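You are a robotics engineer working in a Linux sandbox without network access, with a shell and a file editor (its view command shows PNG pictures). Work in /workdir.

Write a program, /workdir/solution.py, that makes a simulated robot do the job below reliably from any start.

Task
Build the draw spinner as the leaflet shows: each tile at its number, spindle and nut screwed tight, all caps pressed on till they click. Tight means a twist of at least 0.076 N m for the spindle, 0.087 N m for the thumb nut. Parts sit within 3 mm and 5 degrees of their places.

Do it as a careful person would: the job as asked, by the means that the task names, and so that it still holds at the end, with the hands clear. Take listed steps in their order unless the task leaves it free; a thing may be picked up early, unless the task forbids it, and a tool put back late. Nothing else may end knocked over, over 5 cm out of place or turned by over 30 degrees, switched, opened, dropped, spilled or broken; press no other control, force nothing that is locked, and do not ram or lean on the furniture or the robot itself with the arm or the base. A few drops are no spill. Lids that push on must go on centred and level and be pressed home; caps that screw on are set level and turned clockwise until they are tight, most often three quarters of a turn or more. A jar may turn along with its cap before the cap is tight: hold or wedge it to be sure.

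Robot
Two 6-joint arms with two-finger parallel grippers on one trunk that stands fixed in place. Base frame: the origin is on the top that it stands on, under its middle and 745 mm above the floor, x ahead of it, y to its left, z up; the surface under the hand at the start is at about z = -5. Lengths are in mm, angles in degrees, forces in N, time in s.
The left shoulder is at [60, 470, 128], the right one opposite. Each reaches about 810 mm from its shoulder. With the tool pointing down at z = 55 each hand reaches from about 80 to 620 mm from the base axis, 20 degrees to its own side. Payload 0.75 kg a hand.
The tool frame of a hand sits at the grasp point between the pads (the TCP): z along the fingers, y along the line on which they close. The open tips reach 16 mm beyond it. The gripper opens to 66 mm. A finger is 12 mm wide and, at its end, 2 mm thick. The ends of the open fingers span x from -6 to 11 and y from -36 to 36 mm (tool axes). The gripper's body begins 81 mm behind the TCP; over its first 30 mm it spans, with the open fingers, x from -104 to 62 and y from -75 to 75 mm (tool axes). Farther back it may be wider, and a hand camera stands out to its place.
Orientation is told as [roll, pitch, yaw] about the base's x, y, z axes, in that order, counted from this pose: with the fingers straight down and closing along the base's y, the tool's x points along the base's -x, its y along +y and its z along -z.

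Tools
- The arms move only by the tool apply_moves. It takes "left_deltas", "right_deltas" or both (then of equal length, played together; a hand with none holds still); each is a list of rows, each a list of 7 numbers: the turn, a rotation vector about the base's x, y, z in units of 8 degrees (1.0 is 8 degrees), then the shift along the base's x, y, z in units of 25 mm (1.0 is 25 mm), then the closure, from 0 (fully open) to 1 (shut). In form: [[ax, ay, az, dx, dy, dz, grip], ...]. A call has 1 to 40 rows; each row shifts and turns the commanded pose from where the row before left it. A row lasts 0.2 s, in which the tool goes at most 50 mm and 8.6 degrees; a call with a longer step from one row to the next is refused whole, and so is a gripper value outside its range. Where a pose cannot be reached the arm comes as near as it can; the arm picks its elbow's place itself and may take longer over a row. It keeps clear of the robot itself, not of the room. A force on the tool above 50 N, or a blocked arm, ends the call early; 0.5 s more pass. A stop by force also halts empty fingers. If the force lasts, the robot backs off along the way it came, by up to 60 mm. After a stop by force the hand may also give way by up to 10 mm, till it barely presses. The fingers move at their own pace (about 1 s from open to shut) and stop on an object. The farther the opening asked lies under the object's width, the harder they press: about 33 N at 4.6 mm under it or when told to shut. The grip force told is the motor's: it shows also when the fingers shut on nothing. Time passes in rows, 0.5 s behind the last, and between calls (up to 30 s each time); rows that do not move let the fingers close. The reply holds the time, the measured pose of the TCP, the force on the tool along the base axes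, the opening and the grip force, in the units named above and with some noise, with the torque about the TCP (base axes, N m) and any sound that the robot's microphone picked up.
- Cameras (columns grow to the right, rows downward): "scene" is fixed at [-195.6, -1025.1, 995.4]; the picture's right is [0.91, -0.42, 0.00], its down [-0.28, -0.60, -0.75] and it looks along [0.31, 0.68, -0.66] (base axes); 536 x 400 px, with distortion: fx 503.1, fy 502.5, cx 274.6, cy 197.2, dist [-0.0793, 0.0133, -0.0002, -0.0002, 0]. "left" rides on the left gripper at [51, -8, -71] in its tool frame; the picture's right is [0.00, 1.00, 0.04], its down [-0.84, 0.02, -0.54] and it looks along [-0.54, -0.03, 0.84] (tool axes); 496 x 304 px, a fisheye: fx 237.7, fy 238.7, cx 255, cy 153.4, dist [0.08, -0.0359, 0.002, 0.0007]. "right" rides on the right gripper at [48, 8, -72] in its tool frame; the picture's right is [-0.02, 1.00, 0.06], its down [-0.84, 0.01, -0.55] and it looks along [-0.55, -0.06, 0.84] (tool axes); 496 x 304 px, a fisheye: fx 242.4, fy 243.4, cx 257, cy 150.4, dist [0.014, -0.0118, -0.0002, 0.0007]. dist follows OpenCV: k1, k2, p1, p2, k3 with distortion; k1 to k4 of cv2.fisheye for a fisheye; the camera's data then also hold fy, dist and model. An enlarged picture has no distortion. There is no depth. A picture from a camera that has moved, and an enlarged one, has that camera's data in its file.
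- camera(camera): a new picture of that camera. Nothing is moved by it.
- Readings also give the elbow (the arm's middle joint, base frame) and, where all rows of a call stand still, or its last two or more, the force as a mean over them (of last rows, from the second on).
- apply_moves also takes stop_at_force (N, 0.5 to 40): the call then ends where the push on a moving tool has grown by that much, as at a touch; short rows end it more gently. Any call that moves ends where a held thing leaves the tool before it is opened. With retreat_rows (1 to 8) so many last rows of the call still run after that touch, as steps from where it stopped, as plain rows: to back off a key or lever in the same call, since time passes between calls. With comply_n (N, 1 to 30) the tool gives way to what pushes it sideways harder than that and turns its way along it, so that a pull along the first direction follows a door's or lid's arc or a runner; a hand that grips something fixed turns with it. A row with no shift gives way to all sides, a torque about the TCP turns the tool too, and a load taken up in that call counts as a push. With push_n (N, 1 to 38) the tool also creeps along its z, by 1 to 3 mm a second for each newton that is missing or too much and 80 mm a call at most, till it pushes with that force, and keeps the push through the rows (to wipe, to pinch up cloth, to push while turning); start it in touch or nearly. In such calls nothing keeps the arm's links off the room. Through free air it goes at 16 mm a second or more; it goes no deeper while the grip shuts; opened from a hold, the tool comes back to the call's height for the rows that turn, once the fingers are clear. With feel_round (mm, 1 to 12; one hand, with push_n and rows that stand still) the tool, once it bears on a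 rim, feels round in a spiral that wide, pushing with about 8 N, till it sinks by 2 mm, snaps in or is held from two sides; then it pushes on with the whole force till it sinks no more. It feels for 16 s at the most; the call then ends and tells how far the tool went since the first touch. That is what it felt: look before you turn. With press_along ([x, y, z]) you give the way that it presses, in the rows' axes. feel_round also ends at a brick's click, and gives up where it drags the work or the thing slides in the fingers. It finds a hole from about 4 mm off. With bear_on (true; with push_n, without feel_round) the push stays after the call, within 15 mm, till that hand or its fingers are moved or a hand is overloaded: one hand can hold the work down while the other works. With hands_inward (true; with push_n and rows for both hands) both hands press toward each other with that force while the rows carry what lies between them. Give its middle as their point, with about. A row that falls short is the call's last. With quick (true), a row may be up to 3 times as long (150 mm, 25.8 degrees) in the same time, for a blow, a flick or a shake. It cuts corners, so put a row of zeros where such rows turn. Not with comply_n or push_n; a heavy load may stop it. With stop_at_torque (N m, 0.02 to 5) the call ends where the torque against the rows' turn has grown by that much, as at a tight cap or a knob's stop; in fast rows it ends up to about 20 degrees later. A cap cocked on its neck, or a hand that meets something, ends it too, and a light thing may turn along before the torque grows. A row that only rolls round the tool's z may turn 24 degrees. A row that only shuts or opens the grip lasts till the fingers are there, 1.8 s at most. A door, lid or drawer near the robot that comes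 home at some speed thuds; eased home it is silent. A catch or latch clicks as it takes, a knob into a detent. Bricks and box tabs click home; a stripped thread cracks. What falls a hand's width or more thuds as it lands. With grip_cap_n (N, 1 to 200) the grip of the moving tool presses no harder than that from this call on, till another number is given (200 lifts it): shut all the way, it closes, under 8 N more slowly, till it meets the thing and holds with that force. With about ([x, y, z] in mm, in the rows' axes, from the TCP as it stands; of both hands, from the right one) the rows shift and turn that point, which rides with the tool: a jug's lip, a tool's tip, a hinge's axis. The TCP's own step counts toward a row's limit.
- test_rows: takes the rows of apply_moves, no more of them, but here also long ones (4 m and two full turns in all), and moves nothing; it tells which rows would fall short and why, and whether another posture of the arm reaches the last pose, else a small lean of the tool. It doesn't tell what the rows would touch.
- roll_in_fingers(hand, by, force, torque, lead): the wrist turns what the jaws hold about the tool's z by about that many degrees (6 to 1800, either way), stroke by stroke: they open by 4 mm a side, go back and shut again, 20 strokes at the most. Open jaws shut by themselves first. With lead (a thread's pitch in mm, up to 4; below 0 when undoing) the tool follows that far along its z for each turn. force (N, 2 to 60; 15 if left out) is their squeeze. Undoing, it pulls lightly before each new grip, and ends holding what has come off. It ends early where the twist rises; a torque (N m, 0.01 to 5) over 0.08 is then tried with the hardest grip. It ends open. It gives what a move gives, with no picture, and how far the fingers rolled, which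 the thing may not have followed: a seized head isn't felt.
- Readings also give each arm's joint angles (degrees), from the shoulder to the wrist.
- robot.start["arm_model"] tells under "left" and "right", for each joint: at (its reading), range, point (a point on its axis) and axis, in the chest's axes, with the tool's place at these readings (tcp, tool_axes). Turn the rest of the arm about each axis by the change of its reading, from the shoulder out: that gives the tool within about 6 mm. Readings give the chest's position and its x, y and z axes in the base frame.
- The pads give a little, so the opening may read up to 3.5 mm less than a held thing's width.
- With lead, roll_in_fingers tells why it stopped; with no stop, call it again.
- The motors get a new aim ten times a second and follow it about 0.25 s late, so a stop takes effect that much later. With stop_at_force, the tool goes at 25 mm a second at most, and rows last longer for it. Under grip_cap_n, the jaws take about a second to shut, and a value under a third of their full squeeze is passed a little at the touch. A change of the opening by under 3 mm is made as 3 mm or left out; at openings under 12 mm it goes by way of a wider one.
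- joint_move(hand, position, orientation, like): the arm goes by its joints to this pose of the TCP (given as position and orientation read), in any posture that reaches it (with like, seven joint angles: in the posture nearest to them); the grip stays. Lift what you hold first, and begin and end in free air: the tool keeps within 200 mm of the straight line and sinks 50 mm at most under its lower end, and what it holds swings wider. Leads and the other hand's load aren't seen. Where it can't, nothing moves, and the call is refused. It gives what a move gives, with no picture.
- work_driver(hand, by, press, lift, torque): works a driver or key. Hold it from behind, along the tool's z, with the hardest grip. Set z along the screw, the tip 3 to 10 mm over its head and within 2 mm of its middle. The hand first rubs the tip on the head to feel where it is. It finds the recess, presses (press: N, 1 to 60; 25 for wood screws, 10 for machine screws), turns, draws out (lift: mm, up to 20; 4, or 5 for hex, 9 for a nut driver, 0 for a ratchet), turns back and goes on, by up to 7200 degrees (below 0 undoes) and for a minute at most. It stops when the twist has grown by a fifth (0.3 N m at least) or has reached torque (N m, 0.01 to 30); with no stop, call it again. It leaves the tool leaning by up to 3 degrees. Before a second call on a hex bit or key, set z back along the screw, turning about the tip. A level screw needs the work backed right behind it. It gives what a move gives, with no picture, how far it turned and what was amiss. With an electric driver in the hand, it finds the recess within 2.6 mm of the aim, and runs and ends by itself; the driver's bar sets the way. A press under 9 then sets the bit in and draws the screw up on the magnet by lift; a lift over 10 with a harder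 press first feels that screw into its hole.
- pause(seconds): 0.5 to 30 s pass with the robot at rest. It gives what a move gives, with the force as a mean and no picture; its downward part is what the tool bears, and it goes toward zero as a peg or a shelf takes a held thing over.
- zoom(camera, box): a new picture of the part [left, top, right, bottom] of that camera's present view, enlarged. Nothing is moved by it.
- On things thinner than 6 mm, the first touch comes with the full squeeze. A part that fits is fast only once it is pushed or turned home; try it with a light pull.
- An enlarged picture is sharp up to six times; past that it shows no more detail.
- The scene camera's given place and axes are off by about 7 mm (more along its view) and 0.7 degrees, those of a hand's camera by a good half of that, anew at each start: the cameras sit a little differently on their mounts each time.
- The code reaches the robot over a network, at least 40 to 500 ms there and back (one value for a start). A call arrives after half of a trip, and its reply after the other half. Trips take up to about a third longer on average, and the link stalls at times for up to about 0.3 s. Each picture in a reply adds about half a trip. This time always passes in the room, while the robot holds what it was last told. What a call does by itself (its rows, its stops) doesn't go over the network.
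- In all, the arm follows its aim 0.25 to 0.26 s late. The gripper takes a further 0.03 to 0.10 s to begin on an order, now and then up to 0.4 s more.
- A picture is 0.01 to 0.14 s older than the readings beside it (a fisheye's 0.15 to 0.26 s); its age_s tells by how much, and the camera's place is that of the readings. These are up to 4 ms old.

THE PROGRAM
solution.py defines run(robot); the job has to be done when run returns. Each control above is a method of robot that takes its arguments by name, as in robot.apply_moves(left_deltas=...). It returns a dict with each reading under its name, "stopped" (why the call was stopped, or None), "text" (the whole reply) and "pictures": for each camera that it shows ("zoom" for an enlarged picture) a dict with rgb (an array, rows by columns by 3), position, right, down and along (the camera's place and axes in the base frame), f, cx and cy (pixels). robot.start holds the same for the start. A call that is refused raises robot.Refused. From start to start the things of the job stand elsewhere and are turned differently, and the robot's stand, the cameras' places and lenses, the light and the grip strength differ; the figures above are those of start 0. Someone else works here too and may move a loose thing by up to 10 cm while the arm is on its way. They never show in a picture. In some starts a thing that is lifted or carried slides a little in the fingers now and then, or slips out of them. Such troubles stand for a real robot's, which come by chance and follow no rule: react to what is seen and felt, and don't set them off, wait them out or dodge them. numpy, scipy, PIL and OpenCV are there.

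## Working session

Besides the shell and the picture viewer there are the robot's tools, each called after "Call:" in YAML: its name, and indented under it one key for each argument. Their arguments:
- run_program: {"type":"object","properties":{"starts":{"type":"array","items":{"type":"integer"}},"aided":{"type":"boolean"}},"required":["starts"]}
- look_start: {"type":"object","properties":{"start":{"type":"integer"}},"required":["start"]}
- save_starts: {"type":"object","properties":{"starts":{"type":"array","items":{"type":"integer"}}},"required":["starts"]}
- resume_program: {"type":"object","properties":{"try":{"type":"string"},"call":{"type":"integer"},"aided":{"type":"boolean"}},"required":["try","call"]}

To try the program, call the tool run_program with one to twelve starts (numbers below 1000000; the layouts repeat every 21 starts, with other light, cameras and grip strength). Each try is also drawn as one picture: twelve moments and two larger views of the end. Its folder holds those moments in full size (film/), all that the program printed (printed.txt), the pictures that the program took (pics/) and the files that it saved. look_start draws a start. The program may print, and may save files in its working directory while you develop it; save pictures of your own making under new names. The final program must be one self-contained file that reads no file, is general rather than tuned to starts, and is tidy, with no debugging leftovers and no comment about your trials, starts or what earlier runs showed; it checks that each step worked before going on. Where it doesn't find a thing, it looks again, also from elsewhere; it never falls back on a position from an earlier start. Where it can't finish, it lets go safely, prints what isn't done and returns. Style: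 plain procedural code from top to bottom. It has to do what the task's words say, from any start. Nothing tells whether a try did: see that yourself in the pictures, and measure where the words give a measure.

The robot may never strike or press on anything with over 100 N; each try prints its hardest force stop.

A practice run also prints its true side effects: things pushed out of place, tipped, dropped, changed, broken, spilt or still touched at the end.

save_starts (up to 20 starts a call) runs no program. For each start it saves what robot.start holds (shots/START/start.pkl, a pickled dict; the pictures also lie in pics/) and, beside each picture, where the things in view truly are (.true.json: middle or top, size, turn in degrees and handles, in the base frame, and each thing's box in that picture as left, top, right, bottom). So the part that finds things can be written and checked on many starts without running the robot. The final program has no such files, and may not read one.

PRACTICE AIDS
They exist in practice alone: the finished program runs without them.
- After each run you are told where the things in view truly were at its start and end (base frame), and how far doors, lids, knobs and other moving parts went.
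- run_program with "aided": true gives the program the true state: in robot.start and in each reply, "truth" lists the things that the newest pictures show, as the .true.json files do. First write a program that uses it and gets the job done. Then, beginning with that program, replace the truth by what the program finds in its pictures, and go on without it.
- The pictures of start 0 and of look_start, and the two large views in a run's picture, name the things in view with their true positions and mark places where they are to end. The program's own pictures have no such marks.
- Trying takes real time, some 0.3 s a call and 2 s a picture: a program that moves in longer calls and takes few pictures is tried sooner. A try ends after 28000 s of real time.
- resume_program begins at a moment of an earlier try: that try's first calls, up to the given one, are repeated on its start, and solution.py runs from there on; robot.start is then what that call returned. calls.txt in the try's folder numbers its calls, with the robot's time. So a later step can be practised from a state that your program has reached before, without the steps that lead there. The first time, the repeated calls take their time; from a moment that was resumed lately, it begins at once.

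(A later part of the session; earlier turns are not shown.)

```bash
cd /workdir && cat src/80_mount.py src/90_run.py | grep -v '#dev$'
```

```text
# ---------------------------------------------------------------- mounting

# Heights of a part's underside over the base: where it is clear of its stud or the spindle, where
# its hole meets that, where it comes to rest by itself, and where it ends.
HEIGHTS = {"tile": (33, 22, 0, 0), "stud cap": (33, 22, 15.3, 14), "spindle": (90, 9, 7, 0),
           "bearing": (96, 88, 24, 24), "arrow": (96, 88, 34, 34), "spacer": (96, 88, 54, 54),
           "thumb nut": (96, 88, 72.5, 66), "end cap": (96, 88, 80, 78.5)}
HARDEST_PUSH = 44
PITCH = 1.25
STROKE = 160    # the roll to either side when screwing
TIGHT = 0.12    # the least twist, in N m beyond the joint's friction, that counts as tight


def put_on(robot, part, target):
    """Lowers the held part over its stud or the spindle until it rests at the target."""
    hand, kind = part["hand"], part["kind"]
    clear, entry, rest, _ = HEIGHTS[kind]
    seat = inverse(table["base"]) @ target
    if kind in SCREWED:
        seat = seat @ yawed(joints_for(hand, target @ inverse(part["held"]))[5] + STROKE)

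    def rests_on(base, tolerance):
        off = (tool_pose(hand) @ part["held"] - base @ seat)[:3, 3]
        return -4.5 < off[2] < tolerance and np.hypot(*off[:2]) < 3.5

    for count, aside in enumerate([(0, 0)] * 3 + [(1, 0), (-0.5, 0.9), (-0.5, -0.9)]):
        if count == 2:
            search_base(robot, hand, part)
        base = come_over(robot, hand, shift(z=clear - rest) @ seat @ inverse(part["held"]), part)
        if kind in SCREWED and (abs(part["held"][0, 2]) > 0.07 or abs(part["held"][0, 3]) > 3):
            raise Trouble(f"the {kind} sits askew in the fingers")
        tool = shift(*aside) @ base @ seat @ inverse(part["held"])
        over = shift(z=entry - rest + 3.5) @ tool
        move(robot, hand, shift(z=5) @ over, 15)
        settle(robot, hand, over)
        if lower(robot, hand, shift(z=max(entry - rest - 5, -1)) @ tool, 2.3) < 3:
            any(lower(robot, hand, shift(z=-1.5) @ tool, force) < 3.5 for force in (3.5, 4.5, 5.5))
        tolerance = min(entry - rest - 0.5, 3.5) + 0.2 * count
        if not rests_on(base, tolerance):
            check_hold(robot, part)
        if rests_on(base, tolerance):
            part["pose"] = table["base"] @ seat
            return
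        move(robot, hand, shift(z=7) @ over, 8)
    raise Trouble(f"the {kind} does not go on")


def clicked(part):
    return any("snap" in sound or "click" in sound for sound in sounds[part["sounds"]:])


def plan_press(top):
    """The hand and pose to press on a point with shut fingers, leaning only as the reach needs."""
    options, points = [], obstacles()
    for hand, lean, roll in itertools.product(HANDS, range(0, 31, 3), (90, -90)):
        way = rot("z", heading(top - arms[hand]["shoulder"]))
        spot = top + way[:, 0] * min(lean / 6, 1.4)
        tool = pose(way @ rot("y", -lean) @ rot("z", roll) @ DOWN, spot) @ shift(*-TIPS)
        cost = (pose_cost(hand, shift(z=10) @ tool, 0, points, 10) + lean ** 2 / 2
                + joint_cost(hand, shift(z=-35) @ tool)
                + np.linalg.norm(tool_pose(hand)[:3, 3] - top) / 20)
        options.append((cost, hand, tool))
    return min(options, key=lambda option: option[0])[1:]


def touch(robot, hand, tool):
    """Sets the fingertips down at a pose, anew if they land off it."""
    for _ in range(4):
        move(robot, hand, shift(z=10) @ tool, 15)
        settle(robot, hand, shift(z=5) @ tool)
        lower(robot, hand, shift(z=-2) @ tool, 2.5)
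        if np.hypot(*(tool_pose(hand) - tool)[:2, 3]) < 1.3:
            return


def press(robot, part):
    """Presses a cap that sits on its stud with the shut fingertips, ever harder, till it clicks."""
    hand, tool = plan_press(apply(part["pose"], (0, 0, size_of(part["kind"])[2])))
    local = inverse(table["base"]) @ tool
    outward = rot("z", heading(tool[:3, 3] - arms[hand]["shoulder"]))[:, 0]
    make_room(robot, hand)
    for farther in (0.4, 1.2, -0.4, 0.4):
        set_fingers(robot, hand, 0)
        tool = shift(*farther * outward) @ come_over(robot, hand, shift(z=20) @ local) @ local
        touch(robot, hand, tool)
        q, force = joints(hand), 12
        for _ in range(9):
            bear_down(robot, hand, q, force)
            if clicked(part) or (tool - tool_pose(hand))[2, 3] > 5:
                break
            force += np.clip(HARDEST_PUSH - np.linalg.norm(now[hand + "_force"]), -3, 6)
        bear_down(robot, hand, q, 0)
        move(robot, hand, shift(z=20) @ tool, 10)
        if clicked(part):
            return
    raise Trouble(f"the {part['kind']} does not click")


def stroke_start(hand, part):
    """Joint angles with the roll joint's axis on that of the part, rolled right back."""
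    x, y, z = grasp_pose(part["kind"], part["pose"], 0, 0)[:3, 3]
    q = backward(hand, upright_tool(x, y, z + arms[hand]["flange"][2, 3])) - arms[hand]["offsets"]
    return np.r_[q[:5], -STROKE]


def grip_anew(robot, hand, part):
    """Opens, rolls back and shuts again."""
    arm, q = arms[hand], stroke_start(hand, part)
    set_fingers(robot, hand, opening_for(part["kind"]))
    glide(robot, hand, np.r_[(q + arm["drift"])[:5], arm["aim"][5]], 2)
    roll_to(robot, hand, -STROKE, 23)
    off = (tool_pose(hand) - tool_pose(hand, q))[:3, 3]
    if np.hypot(*off[:2]) > 2 or abs(off[2]) > 1.5:
        settle(robot, hand, tool_pose(hand, q), 0.7)
        drive(robot, hand, [joints(hand) + arm["drift"]])
    set_fingers(robot, hand, 0)


def twist(robot, hand, friction):
    """Turns on in small steps. Returns how far the twist rose over the joint's friction."""
    most = 0
    for _ in range(12):
        roll_to(robot, hand, arms[hand]["aim"][5] + 1.5, 8)
        most = max(most, now[hand + "_torque"][2] - friction)
        if most > 1.6 * TIGHT:
            break
    return most


def screw(robot, hand, part):
    """Turns a part down its thread, stroke by stroke, until it is tight.

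    The earlier on its way down it stops turning, the more often it has to withstand the twist."""
    kind, frictions, withstood = part["kind"], [], 0
    clear, _, rest, end = HEIGHTS[kind] + table["base"][2, 3]
    if "hand" not in part:
        set_fingers(robot, hand, opening_for(kind))
        local = inverse(table["base"]) @ tool_pose(hand, stroke_start(hand, part))
        base = come_over(robot, hand, shift(z=clear - rest) @ local)
        move(robot, hand, base @ shift(z=5) @ local, 12)
        part["hand"] = hand
        grip_anew(robot, hand, part)
    else:
        go_on(robot, hand, shift(z=-2 * softness(hand)) @ arms[hand]["goal"])
    for _ in range(14):
        if not holds(part):
            raise Trouble(f"the fingers lost the {kind}")
        start = joints(hand)[5]
        free = roll_to(robot, hand, STROKE, 10, stop_at_torque=TIGHT)
        part["pose"][2, 3] = max(part["pose"][2, 3] - PITCH * (joints(hand)[5] - start) / 360, end)
        if free:
            frictions.append(now[hand + "_torque"][2])
        else:
            set_fingers(robot, hand, opening_for(kind))
            set_aim(robot, hand)
        grip_anew(robot, hand, part)
        if not free and twist(robot, hand, np.median(frictions or [0.15])) > TIGHT:
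            withstood += 1
            if withstood > (part["pose"][2, 3] - end) / 2:
                part["pose"][2, 3] = end
                return
    raise Trouble(f"the {kind} does not get tight")


def check_seat(robot, hand, part):
    """Looks whether a part sits at its place, if need be from several sides."""
    kind = part["kind"]
    for tool in [None, *overlooks(hand, middle_of(kind, part["pose"]), 70 + size_of(kind)[2])]:
        if tool is not None:
            travel(robot, hand, tool)
            set_fingers(robot, hand, FULL_OPENING)
        view = look_at_part(robot, hand, kind, part["pose"], 20)
        frame, matched, visible = follow(view, kind, part["pose"], 2.1)
        if matched > 0.35 and visible > 0.4 and abs(frame - part["pose"])[:3, 3].max() < 3:
            return
    forget(part)
    raise Trouble(f"the {kind} is not at its place")



# ---------------------------------------------------------------- the job

STACK = ("spindle", "bearing", "arrow", "spacer", "thumb nut", "end cap")
STEPS = [*itertools.product(("tile", "stud cap"), NUMBERS), *((kind, "") for kind in STACK)]
ARROW_POINTS_AT = 4


def fetch(robot, kind, number):
    """Gets a part into a hand that reaches its place. Returns the part and its pose there."""
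    def loose():
        return [part for part in table["parts"] if standing(part["kind"]) == kind
                and "step" not in part and part.get("number", number) == number]

    if not loose():
        search(robot, loose)
    if not loose():
        raise Trouble(f"the {kind} cannot be found")
    clear, _, rest, _ = HEIGHTS[kind]
    seat = table["base"] @ (place_frame(number) @ shift(STUD_CIRCLE) if number else np.eye(4))
    target = seat @ shift(z=rest) @ place_frame(ARROW_POINTS_AT if kind == "arrow" else 1)
    part = min(loose(), key=lambda part: plan_carry(
        part["kind"], part["pose"], [target], clear - rest, obstacles(without=part), LEANS)["cost"])
    for _ in range(5):
        plan = plan_next(part, target, clear - rest)
        table["tried"].append(plan["take"])
        if "way" in plan:
            slide(robot, part, plan)
            continue
        take(robot, part, plan)
        if "rests_as" not in plan:
            return part, plan["target"]
        set_down(robot, part, plan["target"], plan["rests_as"])
    raise Trouble(f"the {kind} cannot be handed on")


def mount(robot, step):
    """Does one step of the leaflet, or what is left of it."""
    kind = step[0]
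    clear, _, _, end = HEIGHTS[kind]
    part = next((part for part in table["parts"] if part.get("step") == step), None)
    if part is None:
        part, target = fetch(robot, *step)
        part["sounds"] = len(sounds)
        put_on(robot, part, target)
        part.update(step=step, put_by=part["hand"])
    hand = part["put_by"]
    make_room(robot, hand)
    if kind in SCREWED:
        screw(robot, hand, part)
    if "hand" in part:
        let_go(robot, part, max(clear - end, 30))
    check_seat(robot, hand, part)
    if kind.endswith("cap"):
        press(robot, part)


def clear_hands(robot):
    """Lifts both hands off the work and puts back a loose part that one of them holds."""
    for hand in HANDS:
        part = next((part for part in table["parts"] if part.get("hand") == hand), None)
        carrying = part is not None and "step" not in part and holds(part)
        if part and not carrying:
            if "step" not in part:
                forget(part)
            del part["hand"]
            set_fingers(robot, hand, max(opening_for(part["kind"]), now[hand + "_width"] + 10))
        move(robot, hand, raised(hand, tool_pose(hand), 130), 15)
        set_aim(robot, hand)
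        if carrying:
            set_down(robot, part, part["pose"], part["kind"])


def attempt(robot, action, *arguments):
    """Runs an action. If it goes wrong, tells why, frees the hands and returns False."""
    try:
        action(robot, *arguments)
        return True
    except (Trouble, robot.Refused) as reason:
        print(f"{now['time']:.0f} s: {reason}")
        if action is not clear_hands:
            any(attempt(robot, clear_hands) for _ in range(3))
        return False


def run(robot):
    set_up(robot)
    left = list(STEPS)
    if any(attempt(robot, survey) for _ in range(2)):
        while left and any(attempt(robot, mount, left[0]) for _ in range(6)):
            left.pop(0)
            table["tried"].clear()
        for hand in HANDS:
            attempt(robot, park, hand)
    if left:
        print("Not done:", ", ".join(f"{kind} {number}".strip() for kind, number in left))
    else:
        print("The spinner is built.")
```

View /workdir/start0/pics/000_scene.png

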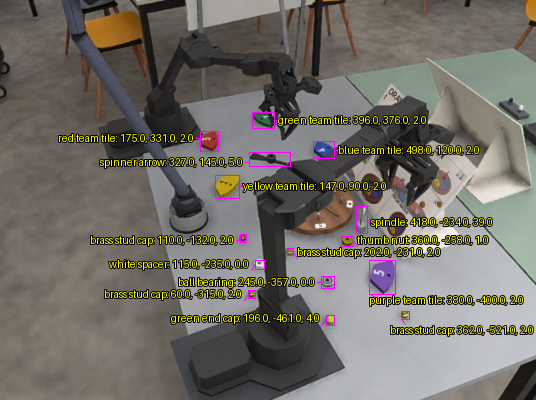

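```bash
cd /workdir && ls; ls -d */045* 2>/dev/null | head -20; cat dev/sm.sh; cat dev/rec.py | head -80; cat dev/tail.py
```

```text
__pycache__
dev
pics
runs
shots
solution.py
src
start0
runs/045_start500004
runs/045_start500005
runs/045_start500006
runs/045_start500007
runs/045_start500008
runs/045_start500009
runs/045_start500010
runs/045_start500011
runs/045_start500012
runs/045_start500013
runs/045_start500014
runs/045_start500015
#!/bin/sh
# summary of runs: sm.sh 034
cd /workdir/runs; for d in $1_start*; do echo "== $d: $(grep -c DONE $d/log.txt) steps"; grep -E "TROUBLE|STUCK|NO CLICK|BASE AGAIN|TRAVEL COST|Error|FAILED" $d/log.txt | awk '{k=$2; if (k=="STUCK" && last=="STUCK" && $1==n+1) next; last=k; n=$1; print}' | sed 's/stopped in row.*held thing left the tool; the commanded pose is now the measured one/DROP/' | cut -c1-150; done

# ---- development recorder (not part of the final program) ----
import pickle as _pk, time as _tm, os as _os
cv2.setNumThreads(1)
np.set_printoptions(precision=1,suppress=True,linewidth=200)
def six(T): return np.r_[turn_between(np.eye(4),T),T[:3,3]]
_N=[0]
def log(*a):
    with open('log.txt','a') as f: print(_N[0],*[round(float(x),2) if isinstance(x,(float,np.floating)) else x for x in a],file=f)
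def restore(run,call):
    with open(f'/workdir/runs/{run}/state.pkl','rb') as f:
        while True:
            try: n,a,t=_pk.load(f)
            except EOFError: break
            for h in HANDS: arms[h].update(a[h])
            table.clear(); table.update(t)
            if n>=call: break
    _N[0]=call
class Rec:
    def __init__(s, robot):
        s._r=robot; s.start=robot.start; s.Refused=robot.Refused; s.t0=_tm.time(); s.first=True
        s.f=open('log.pkl','wb'); s.g=open('state.pkl','wb'); s._put('start',{},robot.start)
    def _put(s,name,kw,r):
        d=dict(r); d['pictures']={c:{k:v for k,v in p.items() if k!='rgb'} for c,p in r.get('pictures',{}).items()}
        _pk.dump((_N[0],name,kw,d,_tm.time()-s.t0),s.f); s.f.flush()
    def note(s,name,**kw):
        _pk.dump((_N[0],'note:'+name,kw,{},_tm.time()-s.t0),s.f); s.f.flush()
    def keep(s):
        _pk.dump((_N[0],{h:{k:v for k,v in arms[h].items() if k!='lens' or s.first} for h in HANDS},table),s.g); s.g.flush(); s.first=False
    def __getattr__(s,name):
        fn=getattr(s._r,name)
        def call(**kw):
            s.keep(); _N[0]+=1
            r=fn(**kw); s._put(name,kw,r)
            if name not in('zoom','camera'):
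                odd=[l for l in r['text'].split('\n') if l and not l.startswith(('time','left_','right_','chest','left joints allow','right joints allow'))]
                if odd: log('!',name,' | '.join(odd)[:400])
            return r
        return call
def truth(robot,step):
    T=robot.camera(camera='scene').get('truth') or []
    name=['','yellow','green team','red','blue','purple'][step[1]] if step[0]=='tile' else step[0]
    seat=table['base']@(place_frame(step[1])@shift(STUD_CIRCLE) if step[1] else np.eye(4))
    c=[(apply(inverse(seat),t['centre']).round(1).tolist(),t['yaw'],t['tilt']) for t in T if name in t['name']]
    return sorted(c,key=lambda c:np.hypot(*c[0][:2]))[:1]
_run=run
def run(robot):
    import traceback
    robot=Rec(robot)
    try: _run(robot)
    except Exception: log(traceback.format_exc()[-1500:]); print('CRASH')
    robot.keep()
```

```bash
cd /workdir && ls runs/045_start500006 | head -20; ls runs/045_start500006/pics | tail -70; cat runs/045_start500006/printed.txt; cat dev/last.py; sed -n 420,1180p solution.py | grep -n "^def \|^[A-Z_]* =" 
```

```text
calls.txt
film
film.png
pics
printed.txt
solution.py
664_zoom.json
664_zoom.png
668_zoom.json
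668_zoom.png
683_zoom.json
683_zoom.png
693_zoom.json
693_zoom.png
698_zoom.json
698_zoom.png
711_zoom.json
711_zoom.png
720_zoom.json
720_zoom.png
726_zoom.json
726_zoom.png
727_zoom.json
727_zoom.png
732_zoom.json
732_zoom.png
746_zoom.json
746_zoom.png
753_zoom.json
753_zoom.png
758_zoom.json
758_zoom.png
760_zoom.json
760_zoom.png
829_zoom.json
829_zoom.png
836_zoom.json
836_zoom.png
844_zoom.json
844_zoom.png
850_zoom.json
850_zoom.png
851_zoom.json
851_zoom.png
872_zoom.json
872_zoom.png
876_zoom.json
876_zoom.png
887_zoom.json
887_zoom.png
892_zoom.json
892_zoom.png
906_zoom.json
906_zoom.png
913_zoom.json
913_zoom.png
919_zoom.json
919_zoom.png
920_zoom.json
920_zoom.png
947_zoom.json
947_zoom.png
952_zoom.json
952_zoom.png
958_zoom.json
958_zoom.png
964_zoom.json
964_zoom.png
965_zoom.json
965_zoom.png
981_zoom.json
981_zoom.png
986_zoom.json
986_zoom.png
998_zoom.json
998_zoom.png
648 s: the stud cap is no longer where it was
1108 s: the spindle sits askew in the fingers
1669 s: the thumb nut sits askew in the fingers
The spinner is built.
# last.py size cols run:idx,idx   (index into the run's zoom pictures)
import glob,cv2,numpy as np,sys,os
s=int(sys.argv[1]); cols=int(sys.argv[2]); ims=[]
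for a in sys.argv[3:]:
    run,idx=a.split(':'); fs=sorted(glob.glob(f"/workdir/runs/{run.replace('_','_start')}/pics/*_zoom.png"),key=lambda f:int(os.path.basename(f).split('_')[0]))
    ii=[int(i) for i in idx.split(',')] if '..' not in idx else range(*map(int,idx.split('..')))
    for i in ii:
        im=cv2.resize(cv2.imread(fs[i]),(s,s),interpolation=cv2.INTER_AREA); cv2.putText(im,f'{run[4:]} {i}',(3,14),0,.5,(0,255,255),1); ims.append(im)
while len(ims)%cols: ims.append(0*ims[0])
cv2.imwrite('/workdir/dev/out/a.png',np.vstack([np.hstack(ims[k:k+cols]) for k in range(0,len(ims),cols)]))
1:def find_edges(image, pixels, normals, reach):
21:def fit_outline(views, outline, camera_at, x, spread, reaches):
51:def segment(start, end, count):
58:def circle(radius, z, count=48):
64:def box(xs, ys, zs):
68:def joined(pieces):
72:def lathe(*profile):
76:def prism(half_outline, height):
81:def silhouette(view, camera, solids, spacing):
103:def from_above(view, image, frame, xs, ys):
109:def balanced(view):
122:NUMBERS = (1, 2, 3, 4, 5)
123:DIGIT_STROKES = {
131:def place_frame(number):
136:def label_edges():
147:def rim_edges(eye):
158:def fit_base(view, guess, reaches, spread=(2, 2, 4, 12, 12, 8), with_labels=True):
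170:def digit_image(number):
177:def read_digit(view, frame, height):
187:def spot_base(views, height):
203:def find_base(view, height):
221:def upright_tool(x, y, z, yaw=0.0):
225:def finger_edges(view, _):
233:def calibrate_camera(robot, hand):
248:def calibrate_arms(sightings):
270:def sight_base(robot, hand, base):
289:LEAFLET = np.array([(0, -210, 0), (0, 210, 0), (300, 210, 0), (300, -210, 0)], float)
290:LEAFLET_SLOPE = 62
292:DRAWINGS = [(50, 26, 37, 55), (46, -129, 35, 35), (131, 52, 27, 40), (222, 152, 28, 45),
296:def find_leaflet(views):
319:KINDS = {
337:ROUND = ("stud cap", "spindle", "bearing", "spacer", "thumb nut", "end cap")
339:LYING = {"spindle": shift(z=16.2) @ pose(rot("y", 98.2))}
343:HUES = [(-25, 22, ["tile"]), (22, 62, ["tile", "stud cap", "thumb nut"]), (56, 105, ["end cap"]),
347:def standing(kind):
352:def surface_of(kind):
364:def size_of(kind):
368:def middle_of(kind, frame):
372:def turned(frame, point, angle):
377:def part_edges(view, camera, kind):
384:def disc(radius):
388:def covered(view, frame, solids, margin):
397:def square_grid(half, step):
402:def detail(view):
409:def search_part(view, kind, poses, offsets, slack, mask=None):
434:def fit_part(view, kind, guess, axes, spread, reaches=(5, 3, 2)):
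450:def follow(view, kind, frame, slack, swing=0, mask=None):
459:def blobs(view, mask, height):
468:def ring_spots(view, grey, height, radii, shades):
480:def resting_at(kind, spot, angle):
485:def examine(view, kind, spot, mask):
502:def find_parts(view, kinds):
542:def shows(view, point):
551:def gap_between(points, others):
556:def points_on(part):
560:def missing_kinds():
566:def is_new(part):
572:def note_parts(views, least):
592:ANY_TURN = range(0, 360, 15)
593:GRIPS = {"tile": ((-14, 0, 3), 56, (90, 270)), "stud cap": ((0, 0, 3), 16, ANY_TURN),
598:SLID_BY = {"tile": (-14, 0, 14), "arrow": (11, 0, 20)}     # where fingertips bear to slide a part
599:SCREWED = ("spindle", "thumb nut")
600:LEANS = (0, 10, -10, 20, -20, 30, -30)
601:STEEP_LEANS = (40, -40, 36, -36, 44, -44)   # with which a lying part can be stood up
602:UNFIT = 1e4                                 # the cost of a pose that cannot be taken
606:def hand_solids(hand, opening):
617:def column(x, y, radius, heights):
621:def obstacles(without=None):
636:def joint_cost(hand, tool):
645:def crowding(hand, tool, opening, points, load=()):
660:def pose_cost(hand, tool, opening, points, rise):
667:def grasp_pose(kind, frame, turn, lean):
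674:def opening_for(kind):
678:def rise_over(kind):
683:def best_grasp(hand, kind, frames, turns, lean, points, rise):
690:def plan_carry(kind, source, targets, rise, points, leans):
706:def free_places(kind, points, near):
731:def stood_up(kind, place):
736:def plan_relay(part, points, onward, stand_up=False):
750:def plan_slide(part, points):
```

```bash
cd /workdir && cat src/50_parts.py src/60_plan.py | grep -v '#dev$'
```

```text
# ---------------------------------------------------------------- the parts

# solids: convex pieces; rings: radius and height of circles that show from above;
# area: how much of the table it covers.
KINDS = {
    "tile": dict(area=3900, rings=[(4.8, 14)], solids=[prism(
        [(-42.05, 24.15)] + [(94 * np.cos(a) - 80, 94 * np.sin(a))
                             for a in np.linspace(0, 0.598, 9)], 14)]),
    "stud cap": dict(area=200, rings=[(8.05, 10)],
                     solids=[lathe((8.05, 0), (8.05, 10), (4, 13.8))]),
    "spindle": dict(area=1100, rings=[(12.4, 24)], solids=[
        lathe((12.4, 0), (13, 0.6), (13, 23.4), (12.4, 24)), lathe((5.3, 24), (5.3, 65), (4.3, 66)),
        lathe((3.7, 66), (3.7, 87), (2.7, 88))]),
    "bearing": dict(area=700, rings=[(6, 10), (8.5, 10), (12.5, 10)],
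                    solids=[lathe((15, 0.6), (15, 9.4))]),
    "arrow": dict(area=2900, rings=[(6, 20)], solids=[
        lathe((15, 0), (15, 19.5)), prism([(-70, 18), (-10, 5.5)], 5.5),
        prism([(10, 5.5), (57, 5.5)], 5.8), prism([(56.4, 13.7), (87.8, 0)], 5.5)]),
    "spacer": dict(area=450, rings=[(6, 10), (11.9, 10)], solids=[lathe((12, 0.5), (12, 9.5))]),
    "thumb nut": dict(area=650, rings=[(4.25, 12)], solids=[lathe((15, 1), (15, 11), (14, 12))]),
    "end cap": dict(area=310, rings=[(10, 12)], solids=[lathe((10, 0), (10, 12), (5, 17))]),
}
ROUND = ("stud cap", "spindle", "bearing", "spacer", "thumb nut", "end cap")
# A part on its side is a kind of its own, with an upright frame on the table.
LYING = {"spindle": shift(z=16.2) @ pose(rot("y", 98.2))}
KINDS.update({"lying " + kind: dict(area=KINDS[kind]["area"], rings=[],
                                    solids=[apply(rest, solid) for solid in KINDS[kind]["solids"]])
              for kind, rest in LYING.items()})
HUES = [(-25, 22, ["tile"]), (22, 62, ["tile", "stud cap", "thumb nut"]), (56, 105, ["end cap"]),
        (105, 185, ["tile"]), (185, 246, ["tile"]), (246, 325, ["tile"])]


def standing(kind):
    return kind.replace("lying ", "")


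@functools.lru_cache(None)
def surface_of(kind):
    """Points all over a part, a few millimetres apart."""
    points = []
    for corners in KINDS[kind]["solids"]:
        low, high = corners.min(0), corners.max(0)
        grid = box(*[np.linspace(a, b, int((b - a) / 5) + 2) for a, b in zip(low, high)])
        planes = ConvexHull(corners).equations
        points += [corners[::1 + len(corners) // 48],
                   grid[(grid @ planes[:, :3].T + planes[:, 3]).max(1) < 1.5]]
    return np.vstack(points)


def size_of(kind):
    return np.ptp(np.vstack(KINDS[kind]["solids"]), axis=0)


def middle_of(kind, frame):
    return apply(frame, np.vstack(KINDS[kind]["solids"]).min(0) + size_of(kind) / 2)


def turned(frame, point, angle):
    """The pose turned about the upright line through a point."""
    return shift(*point) @ yawed(angle) @ shift(*-point) @ frame


def part_edges(view, camera, kind):
    """The part's contour, and the rings on it if the camera is above them."""
    contour = silhouette(view, camera, KINDS[kind]["solids"], min(size_of(kind).max() / 18, 3.5))
    return [contour] + [circle(radius, z, 28) for radius, z in KINDS[kind]["rings"]
                        if camera[2, 3] > z + 20]


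def disc(radius):
    return cv2.getStructuringElement(cv2.MORPH_ELLIPSE, (2 * radius + 1,) * 2)


def covered(view, frame, solids, margin):
    """A mask of where the solids show, widened by so many pixels."""
    mask = np.zeros(view["rgb"].shape[:2], np.uint8)
    for corners in solids:
        pixels = project(view, apply(frame, corners)).clip(-9999, 9999)
        cv2.fillConvexPoly(mask, cv2.convexHull(np.round(pixels).astype(np.int32)), 1)
    return cv2.dilate(mask, disc(margin)) > 0


def square_grid(half, step):
    steps = np.arange(-half, half + step / 2, step)
    return box(steps, steps, [0])


def detail(view):
    """How much fine structure the picture has at each pixel, in units of its noise."""
    shade = np.sqrt(view["rgb"].mean(2))
    grain = abs(cv2.GaussianBlur(shade, (0, 0), 1.0) - cv2.GaussianBlur(shade, (0, 0), 2.0))
    return grain / max(np.median(grain), np.float32(0.0005))


def search_part(view, kind, poses, offsets, slack, mask=None):
    """The pose, shifted by one of the offsets, whose outline best meets edges within the slack.

    The picture should be even just outside the contour, and a mask should lie inside it only."""
    image, best = masked(view, view["rgb"]), (-np.inf, None)
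    busy = np.tanh((detail(view) / 5) ** 2)
    busy[cv2.dilate(view["fingers"].astype(np.uint8), disc(2)) > 0] = 0.2
    for frame in poses:
        camera = inverse(frame) @ view["camera"]
        pieces = part_edges(view, camera, kind)
        points, tangents = joined(pieces)
        across = pixels_and_normals(view, camera, points, tangents)[1]
        across *= max(slack * view["f"] / apply(inverse(camera), points.mean(0))[2], 1.5)
        pixels = project(view, apply(frame, points) + offsets[:, None])
        step = sample(image, pixels - across) - sample(image, pixels + across)
        score = np.nan_to_num(np.tanh(abs(step).sum(2) / 0.2), nan=0.4).mean(1)
        apart = -np.mean([sample(busy, pixels + k * across, 0.2) for k in (2, 3, 4)], axis=0)
        if mask is not None:
            apart += 1.5 * (sample(mask, pixels - across, 0) - sample(mask, pixels + across, 0))
        score += apart[:, :len(pieces[0][0])].mean(1)
        if score.max() > best[0]:
            best = score.max(), shift(*offsets[score.argmax()]) @ frame
    return best[1]


def fit_part(view, kind, guess, axes, spread, reaches=(5, 3, 2)):
    """Refines a pose by turns about and shifts along the given axes.

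    Returns it with the share of its visible outline that matches and the share that is visible."""
    image = masked(view, view["rgb"])

    def moved(x):
        return axes @ nudge(x) @ inverse(axes) @ guess

    x, counts = fit_outline(
        [view], lambda _, camera: [(*edge, image, 0.02) for edge in part_edges(view, camera, kind)],
        lambda _, x: inverse(moved(x)) @ view["camera"], np.zeros(6), spread, reaches)
    matched, visible, every = counts.sum(0)
    return moved(x), matched / max(visible, 1), visible / every


def follow(view, kind, frame, slack, swing=0, mask=None):
    """Fits a resting part near a pose: shifted by up to the slack and turned by up to the swing."""
    middle, turns = middle_of(kind, frame), kind not in ROUND
    angles = np.arange(-swing, swing + 1, 1.5) if turns else [0]
    frame = search_part(view, kind, [turned(frame, middle, angle) for angle in angles],
                        square_grid(slack, 0.7), 0.8, mask)
    return fit_part(view, kind, frame, shift(*middle), [0.2, 0.2, 3 if turns else 0.01, 3, 3, 1.2])


def blobs(view, mask, height):
    """The middle and area of each patch of a mask, taken as lying at this height."""
    xs, ys = view["camera"][:2, 3:] + np.arange(-330, 330, 1.5)
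    flat = from_above(view, mask, shift(z=height), xs, ys) > 0.5
    _, _, stats, middles = cv2.connectedComponentsWithStats(flat.astype(np.uint8))
    return [(np.array([xs[0] + 1.5 * i, ys[0] + 1.5 * j]), 1.5 ** 2 * area)
            for (j, i), area in zip(middles[1:], stats[1:, cv2.CC_STAT_AREA])]


def ring_spots(view, grey, height, radii, shades):
    """The places at this height that show concentric rings of these shades."""
    xs, ys = view["camera"][:2, 3:] + np.arange(-330, 330, 1.0)
    flat = np.nan_to_num(from_above(view, grey, shift(z=height), xs, ys), nan=1.0)
    pattern = np.float32(shades)[np.searchsorted(radii, np.hypot(*np.mgrid[-13:14, -13:14]))]
    likeness = cv2.matchTemplate(flat, pattern, cv2.TM_CCOEFF_NORMED)
    contrast = cv2.matchTemplate(flat, pattern, cv2.TM_CCOEFF) / (pattern.var() * pattern.size)
    likeness[contrast < 0.2] = 0
    peaks = np.argwhere((likeness > 0.5) & (likeness == cv2.dilate(likeness, disc(7))))
    return [np.array([xs[i + 13], ys[j + 13]]) for i, j in peaks]


def resting_at(kind, spot, angle):
    """The pose of a part whose middle is over a spot."""
    return shift(*spot) @ yawed(angle) @ shift(*-middle_of(kind, np.eye(4))[:2])


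def examine(view, kind, spot, mask):
    """Fits a part that may rest near a spot. Returns what is known of it, or None."""
    large = size_of(kind).max() > 50
    poses = [resting_at(kind, spot, angle) for angle in range(0, 360, 360 if kind in ROUND else 8)]
    frame = search_part(view, kind, poses, square_grid(20, 2.5) if large else square_grid(6, 1),
                        3 if large else 1.2, mask)
    frame, matched, visible = follow(view, kind, frame, 3.5 if large else 1.4, 6, mask)
    if visible < 0.65 or matched < 0.3:
        return None
    part = dict(kind=kind, pose=frame, match=matched,
                range=np.linalg.norm(middle_of(kind, frame) - view["camera"][:3, 3]))
    if kind != "tile":
        return part
    likeness = abs(read_digit(view, frame @ shift(-24.9, 0, 14), 25.6))
    return dict(part, number=int(likeness.argmax()) + 1) if likeness.max() > 0.3 else None


def find_parts(view, kinds):
    """The loose parts of these kinds that a view seems to show on the table."""
    level, found = table["z"], []
    rgb = np.nan_to_num(balanced(view), nan=1.0)
    hue, colourful, bright = np.moveaxis(
        cv2.cvtColor(cv2.GaussianBlur(rgb, (0, 0), 1.0), cv2.COLOR_RGB2HSV), 2, 0)
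    base = [lathe((BASE_RADIUS, -2), (BASE_RADIUS, -BASE_HEIGHT))]
    free = ~(view["fingers"] | covered(view, table["base"], base, 1)
             | covered(view, table["leaflet"], [LEAFLET * [0.7, 1, 1]], 1))

    def consider(kind, spot, mask=None):
        reach = min(np.hypot(*(spot - arm["shoulder"][:2])) for arm in arms.values())
        if kind in kinds and spot[0] > -130 and 100 < reach < 700:
            found.extend(filter(None, [examine(view, kind, (*spot, level), mask)]))

    def consider_blobs(mask, likely):
        mask = (mask & free).astype(np.float32)
        for (spot, area), kind in itertools.product(blobs(view, mask, level + 9), KINDS):
            if standing(kind) in likely and 0.5 < area / KINDS[kind]["area"] < 3.2:
                consider(kind, spot, mask)

    vivid = (colourful > 0.3) & (bright > 0.2)
    for low, high, likely in HUES:
        consider_blobs(vivid & ((hue - low) % 360 < high - low), likely)
    consider_blobs(cv2.morphologyEx(((bright < 0.58) & (colourful < 0.3)).astype(np.uint8),
                                    cv2.MORPH_OPEN, disc(2)) > 0, ["arrow"])
    for kind, radii, shades in (("bearing", (6, 8.5, 12.5, 15), (0.4, 1, 0.3, 1, 0.8)),
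                                ("spacer", (6, 12), (0.4, 1.1, 0.75))):
        for spot in ring_spots(view, np.where(free, rgb[..., 2], 1), level + 10, radii, shades):
            consider(kind, spot)
    for part in found + table["parts"]:
        if part["match"] > 0.6:
            free &= ~covered(view, part["pose"], KINDS[part["kind"]]["solids"], 4)
    steel = ((detail(view) > 7) & free).astype(np.uint8)
    steel = cv2.erode(cv2.dilate(steel, disc(5)), disc(7))
    steel = cv2.morphologyEx(steel * (colourful < 0.3), cv2.MORPH_OPEN, disc(3))
    consider_blobs(steel > 0, ["spindle"])
    return found


def shows(view, point):
    """Whether a point is near the camera and in the picture, beside the fingers."""
    seen = apply(inverse(view["camera"]), point)
    column, row = project(view, point)
    rows, columns = view["fingers"].shape
    return (seen[2] > 0 and np.linalg.norm(seen) < 520 and 12 < column < columns - 12
            and 12 < row < rows - 12 and not view["fingers"][int(row), int(column)])


def gap_between(points, others):
    """The least distance between two sets of points, seen from above."""
    return cKDTree(points[:, :2]).query(others[:, :2])[0].min()


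def points_on(part):
    return apply(part["pose"], surface_of(part["kind"]))


def missing_kinds():
    known = [standing(part["kind"]) for part in table["parts"]]
    return [kind for kind in KINDS
            if known.count(standing(kind)) < (5 if standing(kind) in ("tile", "stud cap") else 1)]


def is_new(part):
    return part["kind"] in missing_kinds() and all(
        part.get("number", 0) != other.get("number")
        and gap_between(points_on(part), points_on(other)) > 2 for other in table["parts"])


def note_parts(views, least):
    """Adds the missing parts that match at least so well in the views of their places."""
    found = []
    seen = [part for view in views for part in find_parts(view, missing_kinds()) if is_new(part)]
    for part in sorted(seen, key=lambda part: part["range"] / 1000 - part["match"]):
        kind, frame = part["kind"], part["pose"]
        if not any(kind == other["kind"] and abs(frame - other["pose"])[:3, 3].max() < 7
                   for other in found):
            fits = [follow(view, kind, frame, 5) for view in views
                    if shows(view, middle_of(kind, frame))]
            matches = sorted(matched for _, matched, visible in fits if visible > 0.6)
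            found.append(dict(part, match=np.mean([part["match"], *matches[-3:]])))
    for part in sorted(found, key=lambda part: -part["match"]):
        if part["match"] > least and is_new(part):
            table["parts"].append(part)


# ---------------------------------------------------------------- room and reach

# Where the fingertips take a part, how wide it is there, and how the hand may be turned to it.
ANY_TURN = range(0, 360, 15)
GRIPS = {"tile": ((-14, 0, 3), 56, (90, 270)), "stud cap": ((0, 0, 3), 16, ANY_TURN),
         "spindle": ((0, 0, 8), 26, ANY_TURN), "lying spindle": ((38, 0, 3), 11, (0, 180)),
         "bearing": ((0, 0, 2.5), 30, ANY_TURN), "arrow": ((0, 0, 5), 30, (0, 180)),
         "spacer": ((0, 0, 2.5), 24, ANY_TURN), "thumb nut": ((0, 0, 2.5), 30, ANY_TURN),
         "end cap": ((0, 0, 3), 20, ANY_TURN)}
SLID_BY = {"tile": (-14, 0, 14), "arrow": (11, 0, 20)}     # where fingertips bear to slide a part
SCREWED = ("spindle", "thumb nut")
LEANS = (0, 10, -10, 20, -20, 30, -30)
STEEP_LEANS = (40, -40, 36, -36, 44, -44)   # with which a lying part can be stood up
UNFIT = 1e4                                 # the cost of a pose that cannot be taken


@functools.lru_cache(None)
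def hand_solids(hand, opening):
    """The hand's convex pieces as hulls, each with the gap that it should keep."""
    finger = [np.vstack([box((-6, 10), (0, 2), [16]), box((-18, 18), (0, 22), [-29])]),
              np.vstack([box((-18, 18), (0, 22), [-29]), box((-34, 28), (0, 50), [-50, -81])])]
    fingers = [(piece + [0, opening / 2, 0]) * [1, side, 1] for side in (1, -1) for piece in finger]
    body = [box((-104, 62), (-75, 75), (-160, -81)), box((-45, 45), (-45, 45), (-235, -160)),
            box(*[(-17, 17)] * 3) + arms[hand]["told_mount"][:3, 3]]
    return [(ConvexHull(corners), 8) for corners in fingers] + [
        (ConvexHull(corners), 30) for corners in body]


def column(x, y, radius, heights):
    return np.vstack([circle(radius, z, 12 + int(radius / 2))[0] for z in heights]) + [x, y, 0]


def obstacles(without=None):
    """Points on everything that stands on the table, leaving out one part."""
    fittings = [column(0, 0, r, [0]) for r in (BASE_RADIUS, 110, 100)]
    fittings += [apply(place_frame(n), column(STUD_CIRCLE, 0, 4, [STUD_HEIGHT])) for n in NUMBERS]
    points = [apply(table["base"], np.vstack(fittings)), column(0, 0, 50, (10, 30, 50))]
    points += [column(-0.25 * max(z - 100, 0), 0, 36, [z]) for z in range(70, 460, 25)]
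    plinth = 116 if without and without["kind"] in SLID_BY else 104
    for radius, heights in ((plinth, (10, 30, 55)), (88, (70, 90)), (66, (110, 135, 160))):
        points += [column(*arm["shoulder"][:2], radius, heights) for arm in arms.values()]
    sheet = box(np.arange(0, 301, 15), np.arange(-210, 211, 15), [0])
    back = shift(300) @ pose(rot("y", 2 * LEAFLET_SLOPE))
    points += [apply(table["leaflet"], sheet), apply(table["leaflet"] @ back, sheet)]
    return np.vstack(points + [points_on(part) for part in table["parts"] if part is not without])


def joint_cost(hand, tool):
    """How near the arm comes to its limits at this pose."""
    q = joints_for(hand, tool)
    spare = np.minimum(q - LIMITS[0], LIMITS[1] - q) - 4
    if spare.min() < 0:
        return UNFIT
    return (np.maximum([0, 5, 40, 10, 12, 12] - spare, 0) ** 2).sum() / 8 + (q[5] / 100) ** 2


def crowding(hand, tool, opening, points, load=()):
    """How near the hand, and a load given as hulls, come to the points and to the table."""
    near = apply(inverse(tool), points[((points - tool[:3, 3]) ** 2).sum(1) < 250 ** 2])
    cost = 0.0
    for hull, wanted in [*hand_solids(hand, round(opening)), *((hull, 14) for hull in load)]:
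        some = near[((near > hull.min_bound - wanted) & (near < hull.max_bound + wanted)).all(1)]
        gap = (some @ hull.equations[:, :3].T + hull.equations[:, 3]).max(1).min(initial=wanted)
        if wanted > 20:
            gap = min(gap, 1.5 * (apply(tool, hull.points)[:, 2].min() - table["z"]))
        if gap < 0.15 * wanted:
            return UNFIT
        cost += 150 * (1 - gap / wanted) ** 2
    return cost


def pose_cost(hand, tool, opening, points, rise):
    """The cost of coming down to a pose from so much higher up. A pose that failed costs more."""
    cost = joint_cost(hand, shift(z=rise) @ tool) + joint_cost(hand, tool)
    cost += 60 * sum((abs(tool - tried) < [0.12, 0.12, 0.12, 15]).all() for tried in table["tried"])
    return cost if cost >= UNFIT else cost + crowding(hand, tool, opening, points)


def grasp_pose(kind, frame, turn, lean):
    """The tool pose that holds a part at this pose, leaning about the line between the pads."""
    pads = TIPS * ([0, 1, 1] if kind in SCREWED and lean == 0 else 1)
    return (frame @ shift(*GRIPS[kind][0]) @ shift(z=0.06 * abs(lean))
            @ pose(rot("z", turn) @ DOWN @ rot("y", lean)) @ shift(*-pads))


def opening_for(kind):
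    return float(np.clip(GRIPS[kind][1] + 13, 29, FULL_OPENING))


def rise_over(kind):
    """How far over its grasp the hand looks at a part."""
    return max(size_of(kind)[2] + 5, 40)


def best_grasp(hand, kind, frames, turns, lean, points, rise):
    """The cheapest way to hold a part at one of these poses: cost, tool pose, the part's pose."""
    options = [(grasp_pose(kind, frame, turn, lean), frame) for frame in frames for turn in turns]
    costs = [pose_cost(hand, tool, opening_for(kind), points, rise) for tool, _ in options]
    return (min(costs), *options[int(np.argmin(costs))])


def plan_carry(kind, source, targets, rise, points, leans):
    """The best hand and grasp to take a part from its pose to one of the targets."""
    best = dict(cost=UNFIT)
    choices = [ANY_TURN] if kind in ROUND else [[turn] for turn in GRIPS[kind][2]]
    for lean, hand, turns in itertools.product(leans, HANDS, choices):
        cost = (abs(lean) - leans[0]) ** 2 / 10
        if cost < best["cost"]:
            take = best_grasp(hand, kind, [source], turns, lean, points, rise_over(kind))
            if cost + take[0] < best["cost"]:
                put = best_grasp(hand, kind, targets, turns, lean, points, rise)
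                if cost + take[0] + put[0] < best["cost"]:
                    best = dict(cost=cost + take[0] + put[0], hand=hand, take=take[1],
                                target=put[1] @ inverse(take[1]) @ source)
    return best


def free_places(kind, points, near):
    """Poses in which a part can rest clear of all else: between the arms, and near a point."""
    size = size_of(kind)[:2]
    spots = box(np.arange(60, 520, 15), np.arange(-540, 541, 15), [table["z"]])
    gaps = cKDTree(points[:, :2]).query(spots[:, :2])[0]
    gaps[np.hypot(*(spots - table["base"][:3, 3])[:, :2].T) < BASE_RADIUS] = 0
    offsets = [(spots - arm["shoulder"])[:, :2] for arm in arms.values()]
    gaps = np.min([gaps, *[(abs(offset) - [110, 125]).max(1) for offset in offsets]], axis=0)
    reaches = np.linalg.norm(offsets, axis=2)
    chosen = []
    for cost in (reaches.max(0) - 1.5 * np.minimum(gaps, size.max() / 2 + 25),
                 np.linalg.norm(spots - near, axis=1) / 4 + abs(reaches.min(0) - 380) / 2
                 - 2 * np.minimum(gaps, 90)):
        cost[gaps < size.min() / 2 + 12] = np.inf
        for _ in range(6):
            if np.isfinite(cost.min()):
                chosen.append(spots[cost.argmin()])
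                cost[np.linalg.norm(spots - chosen[-1], axis=1) < 25] = np.inf
    places = [resting_at(kind, spot, angle) for spot in chosen
              for angle in range(0, 360, 360 if kind in ROUND else 30)]
    tree = cKDTree(points[:, :2])
    rooms = [tree.query(apply(place, surface_of(kind))[:, :2])[0].min() for place in places]
    return [(place, max(30 - room, 0)) for place, room in zip(places, rooms) if room > 10]


def stood_up(kind, place):
    """The poses of a lying part's frame in which the part stands at this place."""
    return [place @ yawed(angle) @ inverse(LYING[standing(kind)]) for angle in ANY_TURN]


def plan_relay(part, points, onward, stand_up=False):
    """The best carry to a free place. onward(place) is the cost of going on from there."""
    kind, best = part["kind"], dict(cost=UNFIT)
    rests_as = standing(kind) if stand_up else kind
    for place, cost in free_places(rests_as, points, part["pose"][:3, 3]):
        cost += onward(place)
        if cost < best["cost"] - 10:
            plan = plan_carry(kind, part["pose"], stood_up(kind, place) if stand_up else [place],
                              rise_over(rests_as), points, STEEP_LEANS if stand_up else LEANS)
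            if plan["cost"] + cost < best["cost"]:
                best = dict(plan, cost=plan["cost"] + cost, rests_as=rests_as)
    return best


def plan_slide(part, points):
    """The best way to slide a part under the shut fingertips to where it can be taken."""
    kind, best = part["kind"], dict(cost=UNFIT)
    top = apply(part["pose"], SLID_BY[kind])
    tools = [pose(rot("z", way) @ rot("y", lean) @ rot("z", yaw - way) @ DOWN, top) @ shift(*-TIPS)
             for way in range(0, 360, 45) for lean in (10, 28) for yaw in range(0, 360, 90)]
    starts = sorted(((pose_cost(hand, tool, 0, points, 25), hand, tool) for hand in HANDS
                     for tool in tools), key=lambda start: start[0])[:6]
    for angle, length in itertools.product(range(0, 360, 30), (25, 50)):
        way = length * rot("z", angle)[:, 0]
        if min(gap_between(points, points_on(part) + share * way) for share in (0.4, 0.7, 1)) > 6:
            place = shift(*way) @ part["pose"]
            onward = plan_carry(kind, place, [place], 0, points, LEANS)["cost"] + length
            for cost, hand, tool in starts:
                cost += onward + pose_cost(hand, shift(*way) @ tool, 0, points, 25)
                if cost < best["cost"]:
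                    best = dict(cost=cost, hand=hand, take=tool, way=way)
    return best


def plan_next(part, target, rise):
    """The next carry on a part's way to its target: there, or first to a better place."""
    kind, points = part["kind"], obstacles(without=part)

    def direct(place):
        leans = [0] if standing(kind) in SCREWED else LEANS
        return plan_carry(standing(kind), place, [target], rise, points, leans)

    if kind == standing(kind):
        first = direct(part["pose"])

        def onward(place):
            return direct(place)["cost"]
    else:
        first = plan_relay(part, points, lambda place: min(direct(place)["cost"] / 5, 80), True)

        def onward(place):
            upright = stood_up(kind, place)
            return plan_carry(kind, place, upright, 90, points, STEEP_LEANS)["cost"] + 80
    detour = 100 * (1 + part.get("relays", 0))
    second = plan_relay(part, points, onward) if first["cost"] > detour + 60 else first
    plan = second if second["cost"] + detour < first["cost"] else first
    if kind in SLID_BY and plan["cost"] > detour + 350:
        third = plan_slide(part, points)
        plan = third if third["cost"] + 2 * detour < plan["cost"] else plan
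    if plan["cost"] >= UNFIT:
        raise Trouble(f"no hand can bring the {kind} to its place")
    return plan


def raised(hand, tool, height, radius=598):
    """A pose lifted till the fingertips are so high, and drawn in till the wrist is so near."""
    tool = shift(z=max(table["z"] + height - apply(tool, TIPS)[2], 0)) @ tool
    wrist = apply(tool, (0, 0, -HAND_LENGTH)) - arms[hand]["shoulder"]
    excess = 1 - np.sqrt(radius ** 2 - wrist[2] ** 2) / np.hypot(*wrist[:2])
    return shift(*-max(excess, 0) * wrist[:2]) @ tool


def travel(robot, hand, tool, part=None):
    """Goes to a pose by the lowest free way: up, across and down. A part may be in the hand."""
    start, points = tool_pose(hand), obstacles(without=part)
    solids = [apply(part["held"], solid) for solid in KINDS[part["kind"]]["solids"]] if part else []
    load, best = [ConvexHull(solid) for solid in solids], (np.inf, None)

    def lowest(frame):
        return apply(frame, np.vstack([TIPS, *solids]))[:, 2].min()

    for height, radius in itertools.product((45, 70, 90, 125, 160, 220), (598, 520, 440)):
        cost = (height + 598 - radius) / 5
        stops = [start, raised(hand, start, height), raised(hand, start, height, radius),
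                 raised(hand, tool, height, radius), raised(hand, tool, height), tool]
        for a, b in zip(stops[1:4], stops[2:5]):
            first, last = joints_for(hand, a), joints_for(hand, b)
            count = int(np.linalg.norm((a - b)[:3, 3]) / 12 + abs(first - last)[3:].max() / 8)
            floor = min(lowest(a), lowest(b), table["z"] + 30) - 5
            for q in joint_path(first, last, count)[1:]:
                if cost < best[0]:
                    between = tool_pose(hand, q)
                    cost += crowding(hand, between, now[hand + "_width"], points, load)
                    cost += UNFIT * (lowest(between) < floor)
        if cost < best[0]:
            best = cost, stops
    stops = best[1][1:]
    for stop, following in zip(stops, stops[1:]):
        if abs(stop - following).max() > 0.1 and abs(stop - tool_pose(hand))[:3, 3].max() > 8:
            move(robot, hand, stop)
    move(robot, hand, tool)


def park(robot, hand):
    """Takes a hand to its own side, high over the table."""
    home = upright_tool(330, 450 * SIDE[hand], 200)
    if abs(tool_pose(hand) - home)[:3, 3].max() > 60:
        travel(robot, hand, home)


def make_room(robot, hand):
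    park(robot, "left" if hand == "right" else "right")
```

```bash
cd /workdir && python3 - <<'E'
import glob,os
fs=sorted(glob.glob("runs/045_start500006/pics/*_zoom.png"),key=lambda f:int(os.path.basename(f).split('_')[0]))
print(len(fs))
E
python3 dev/last.py 200 8 045_500006:-48..0
```

```text
168
```

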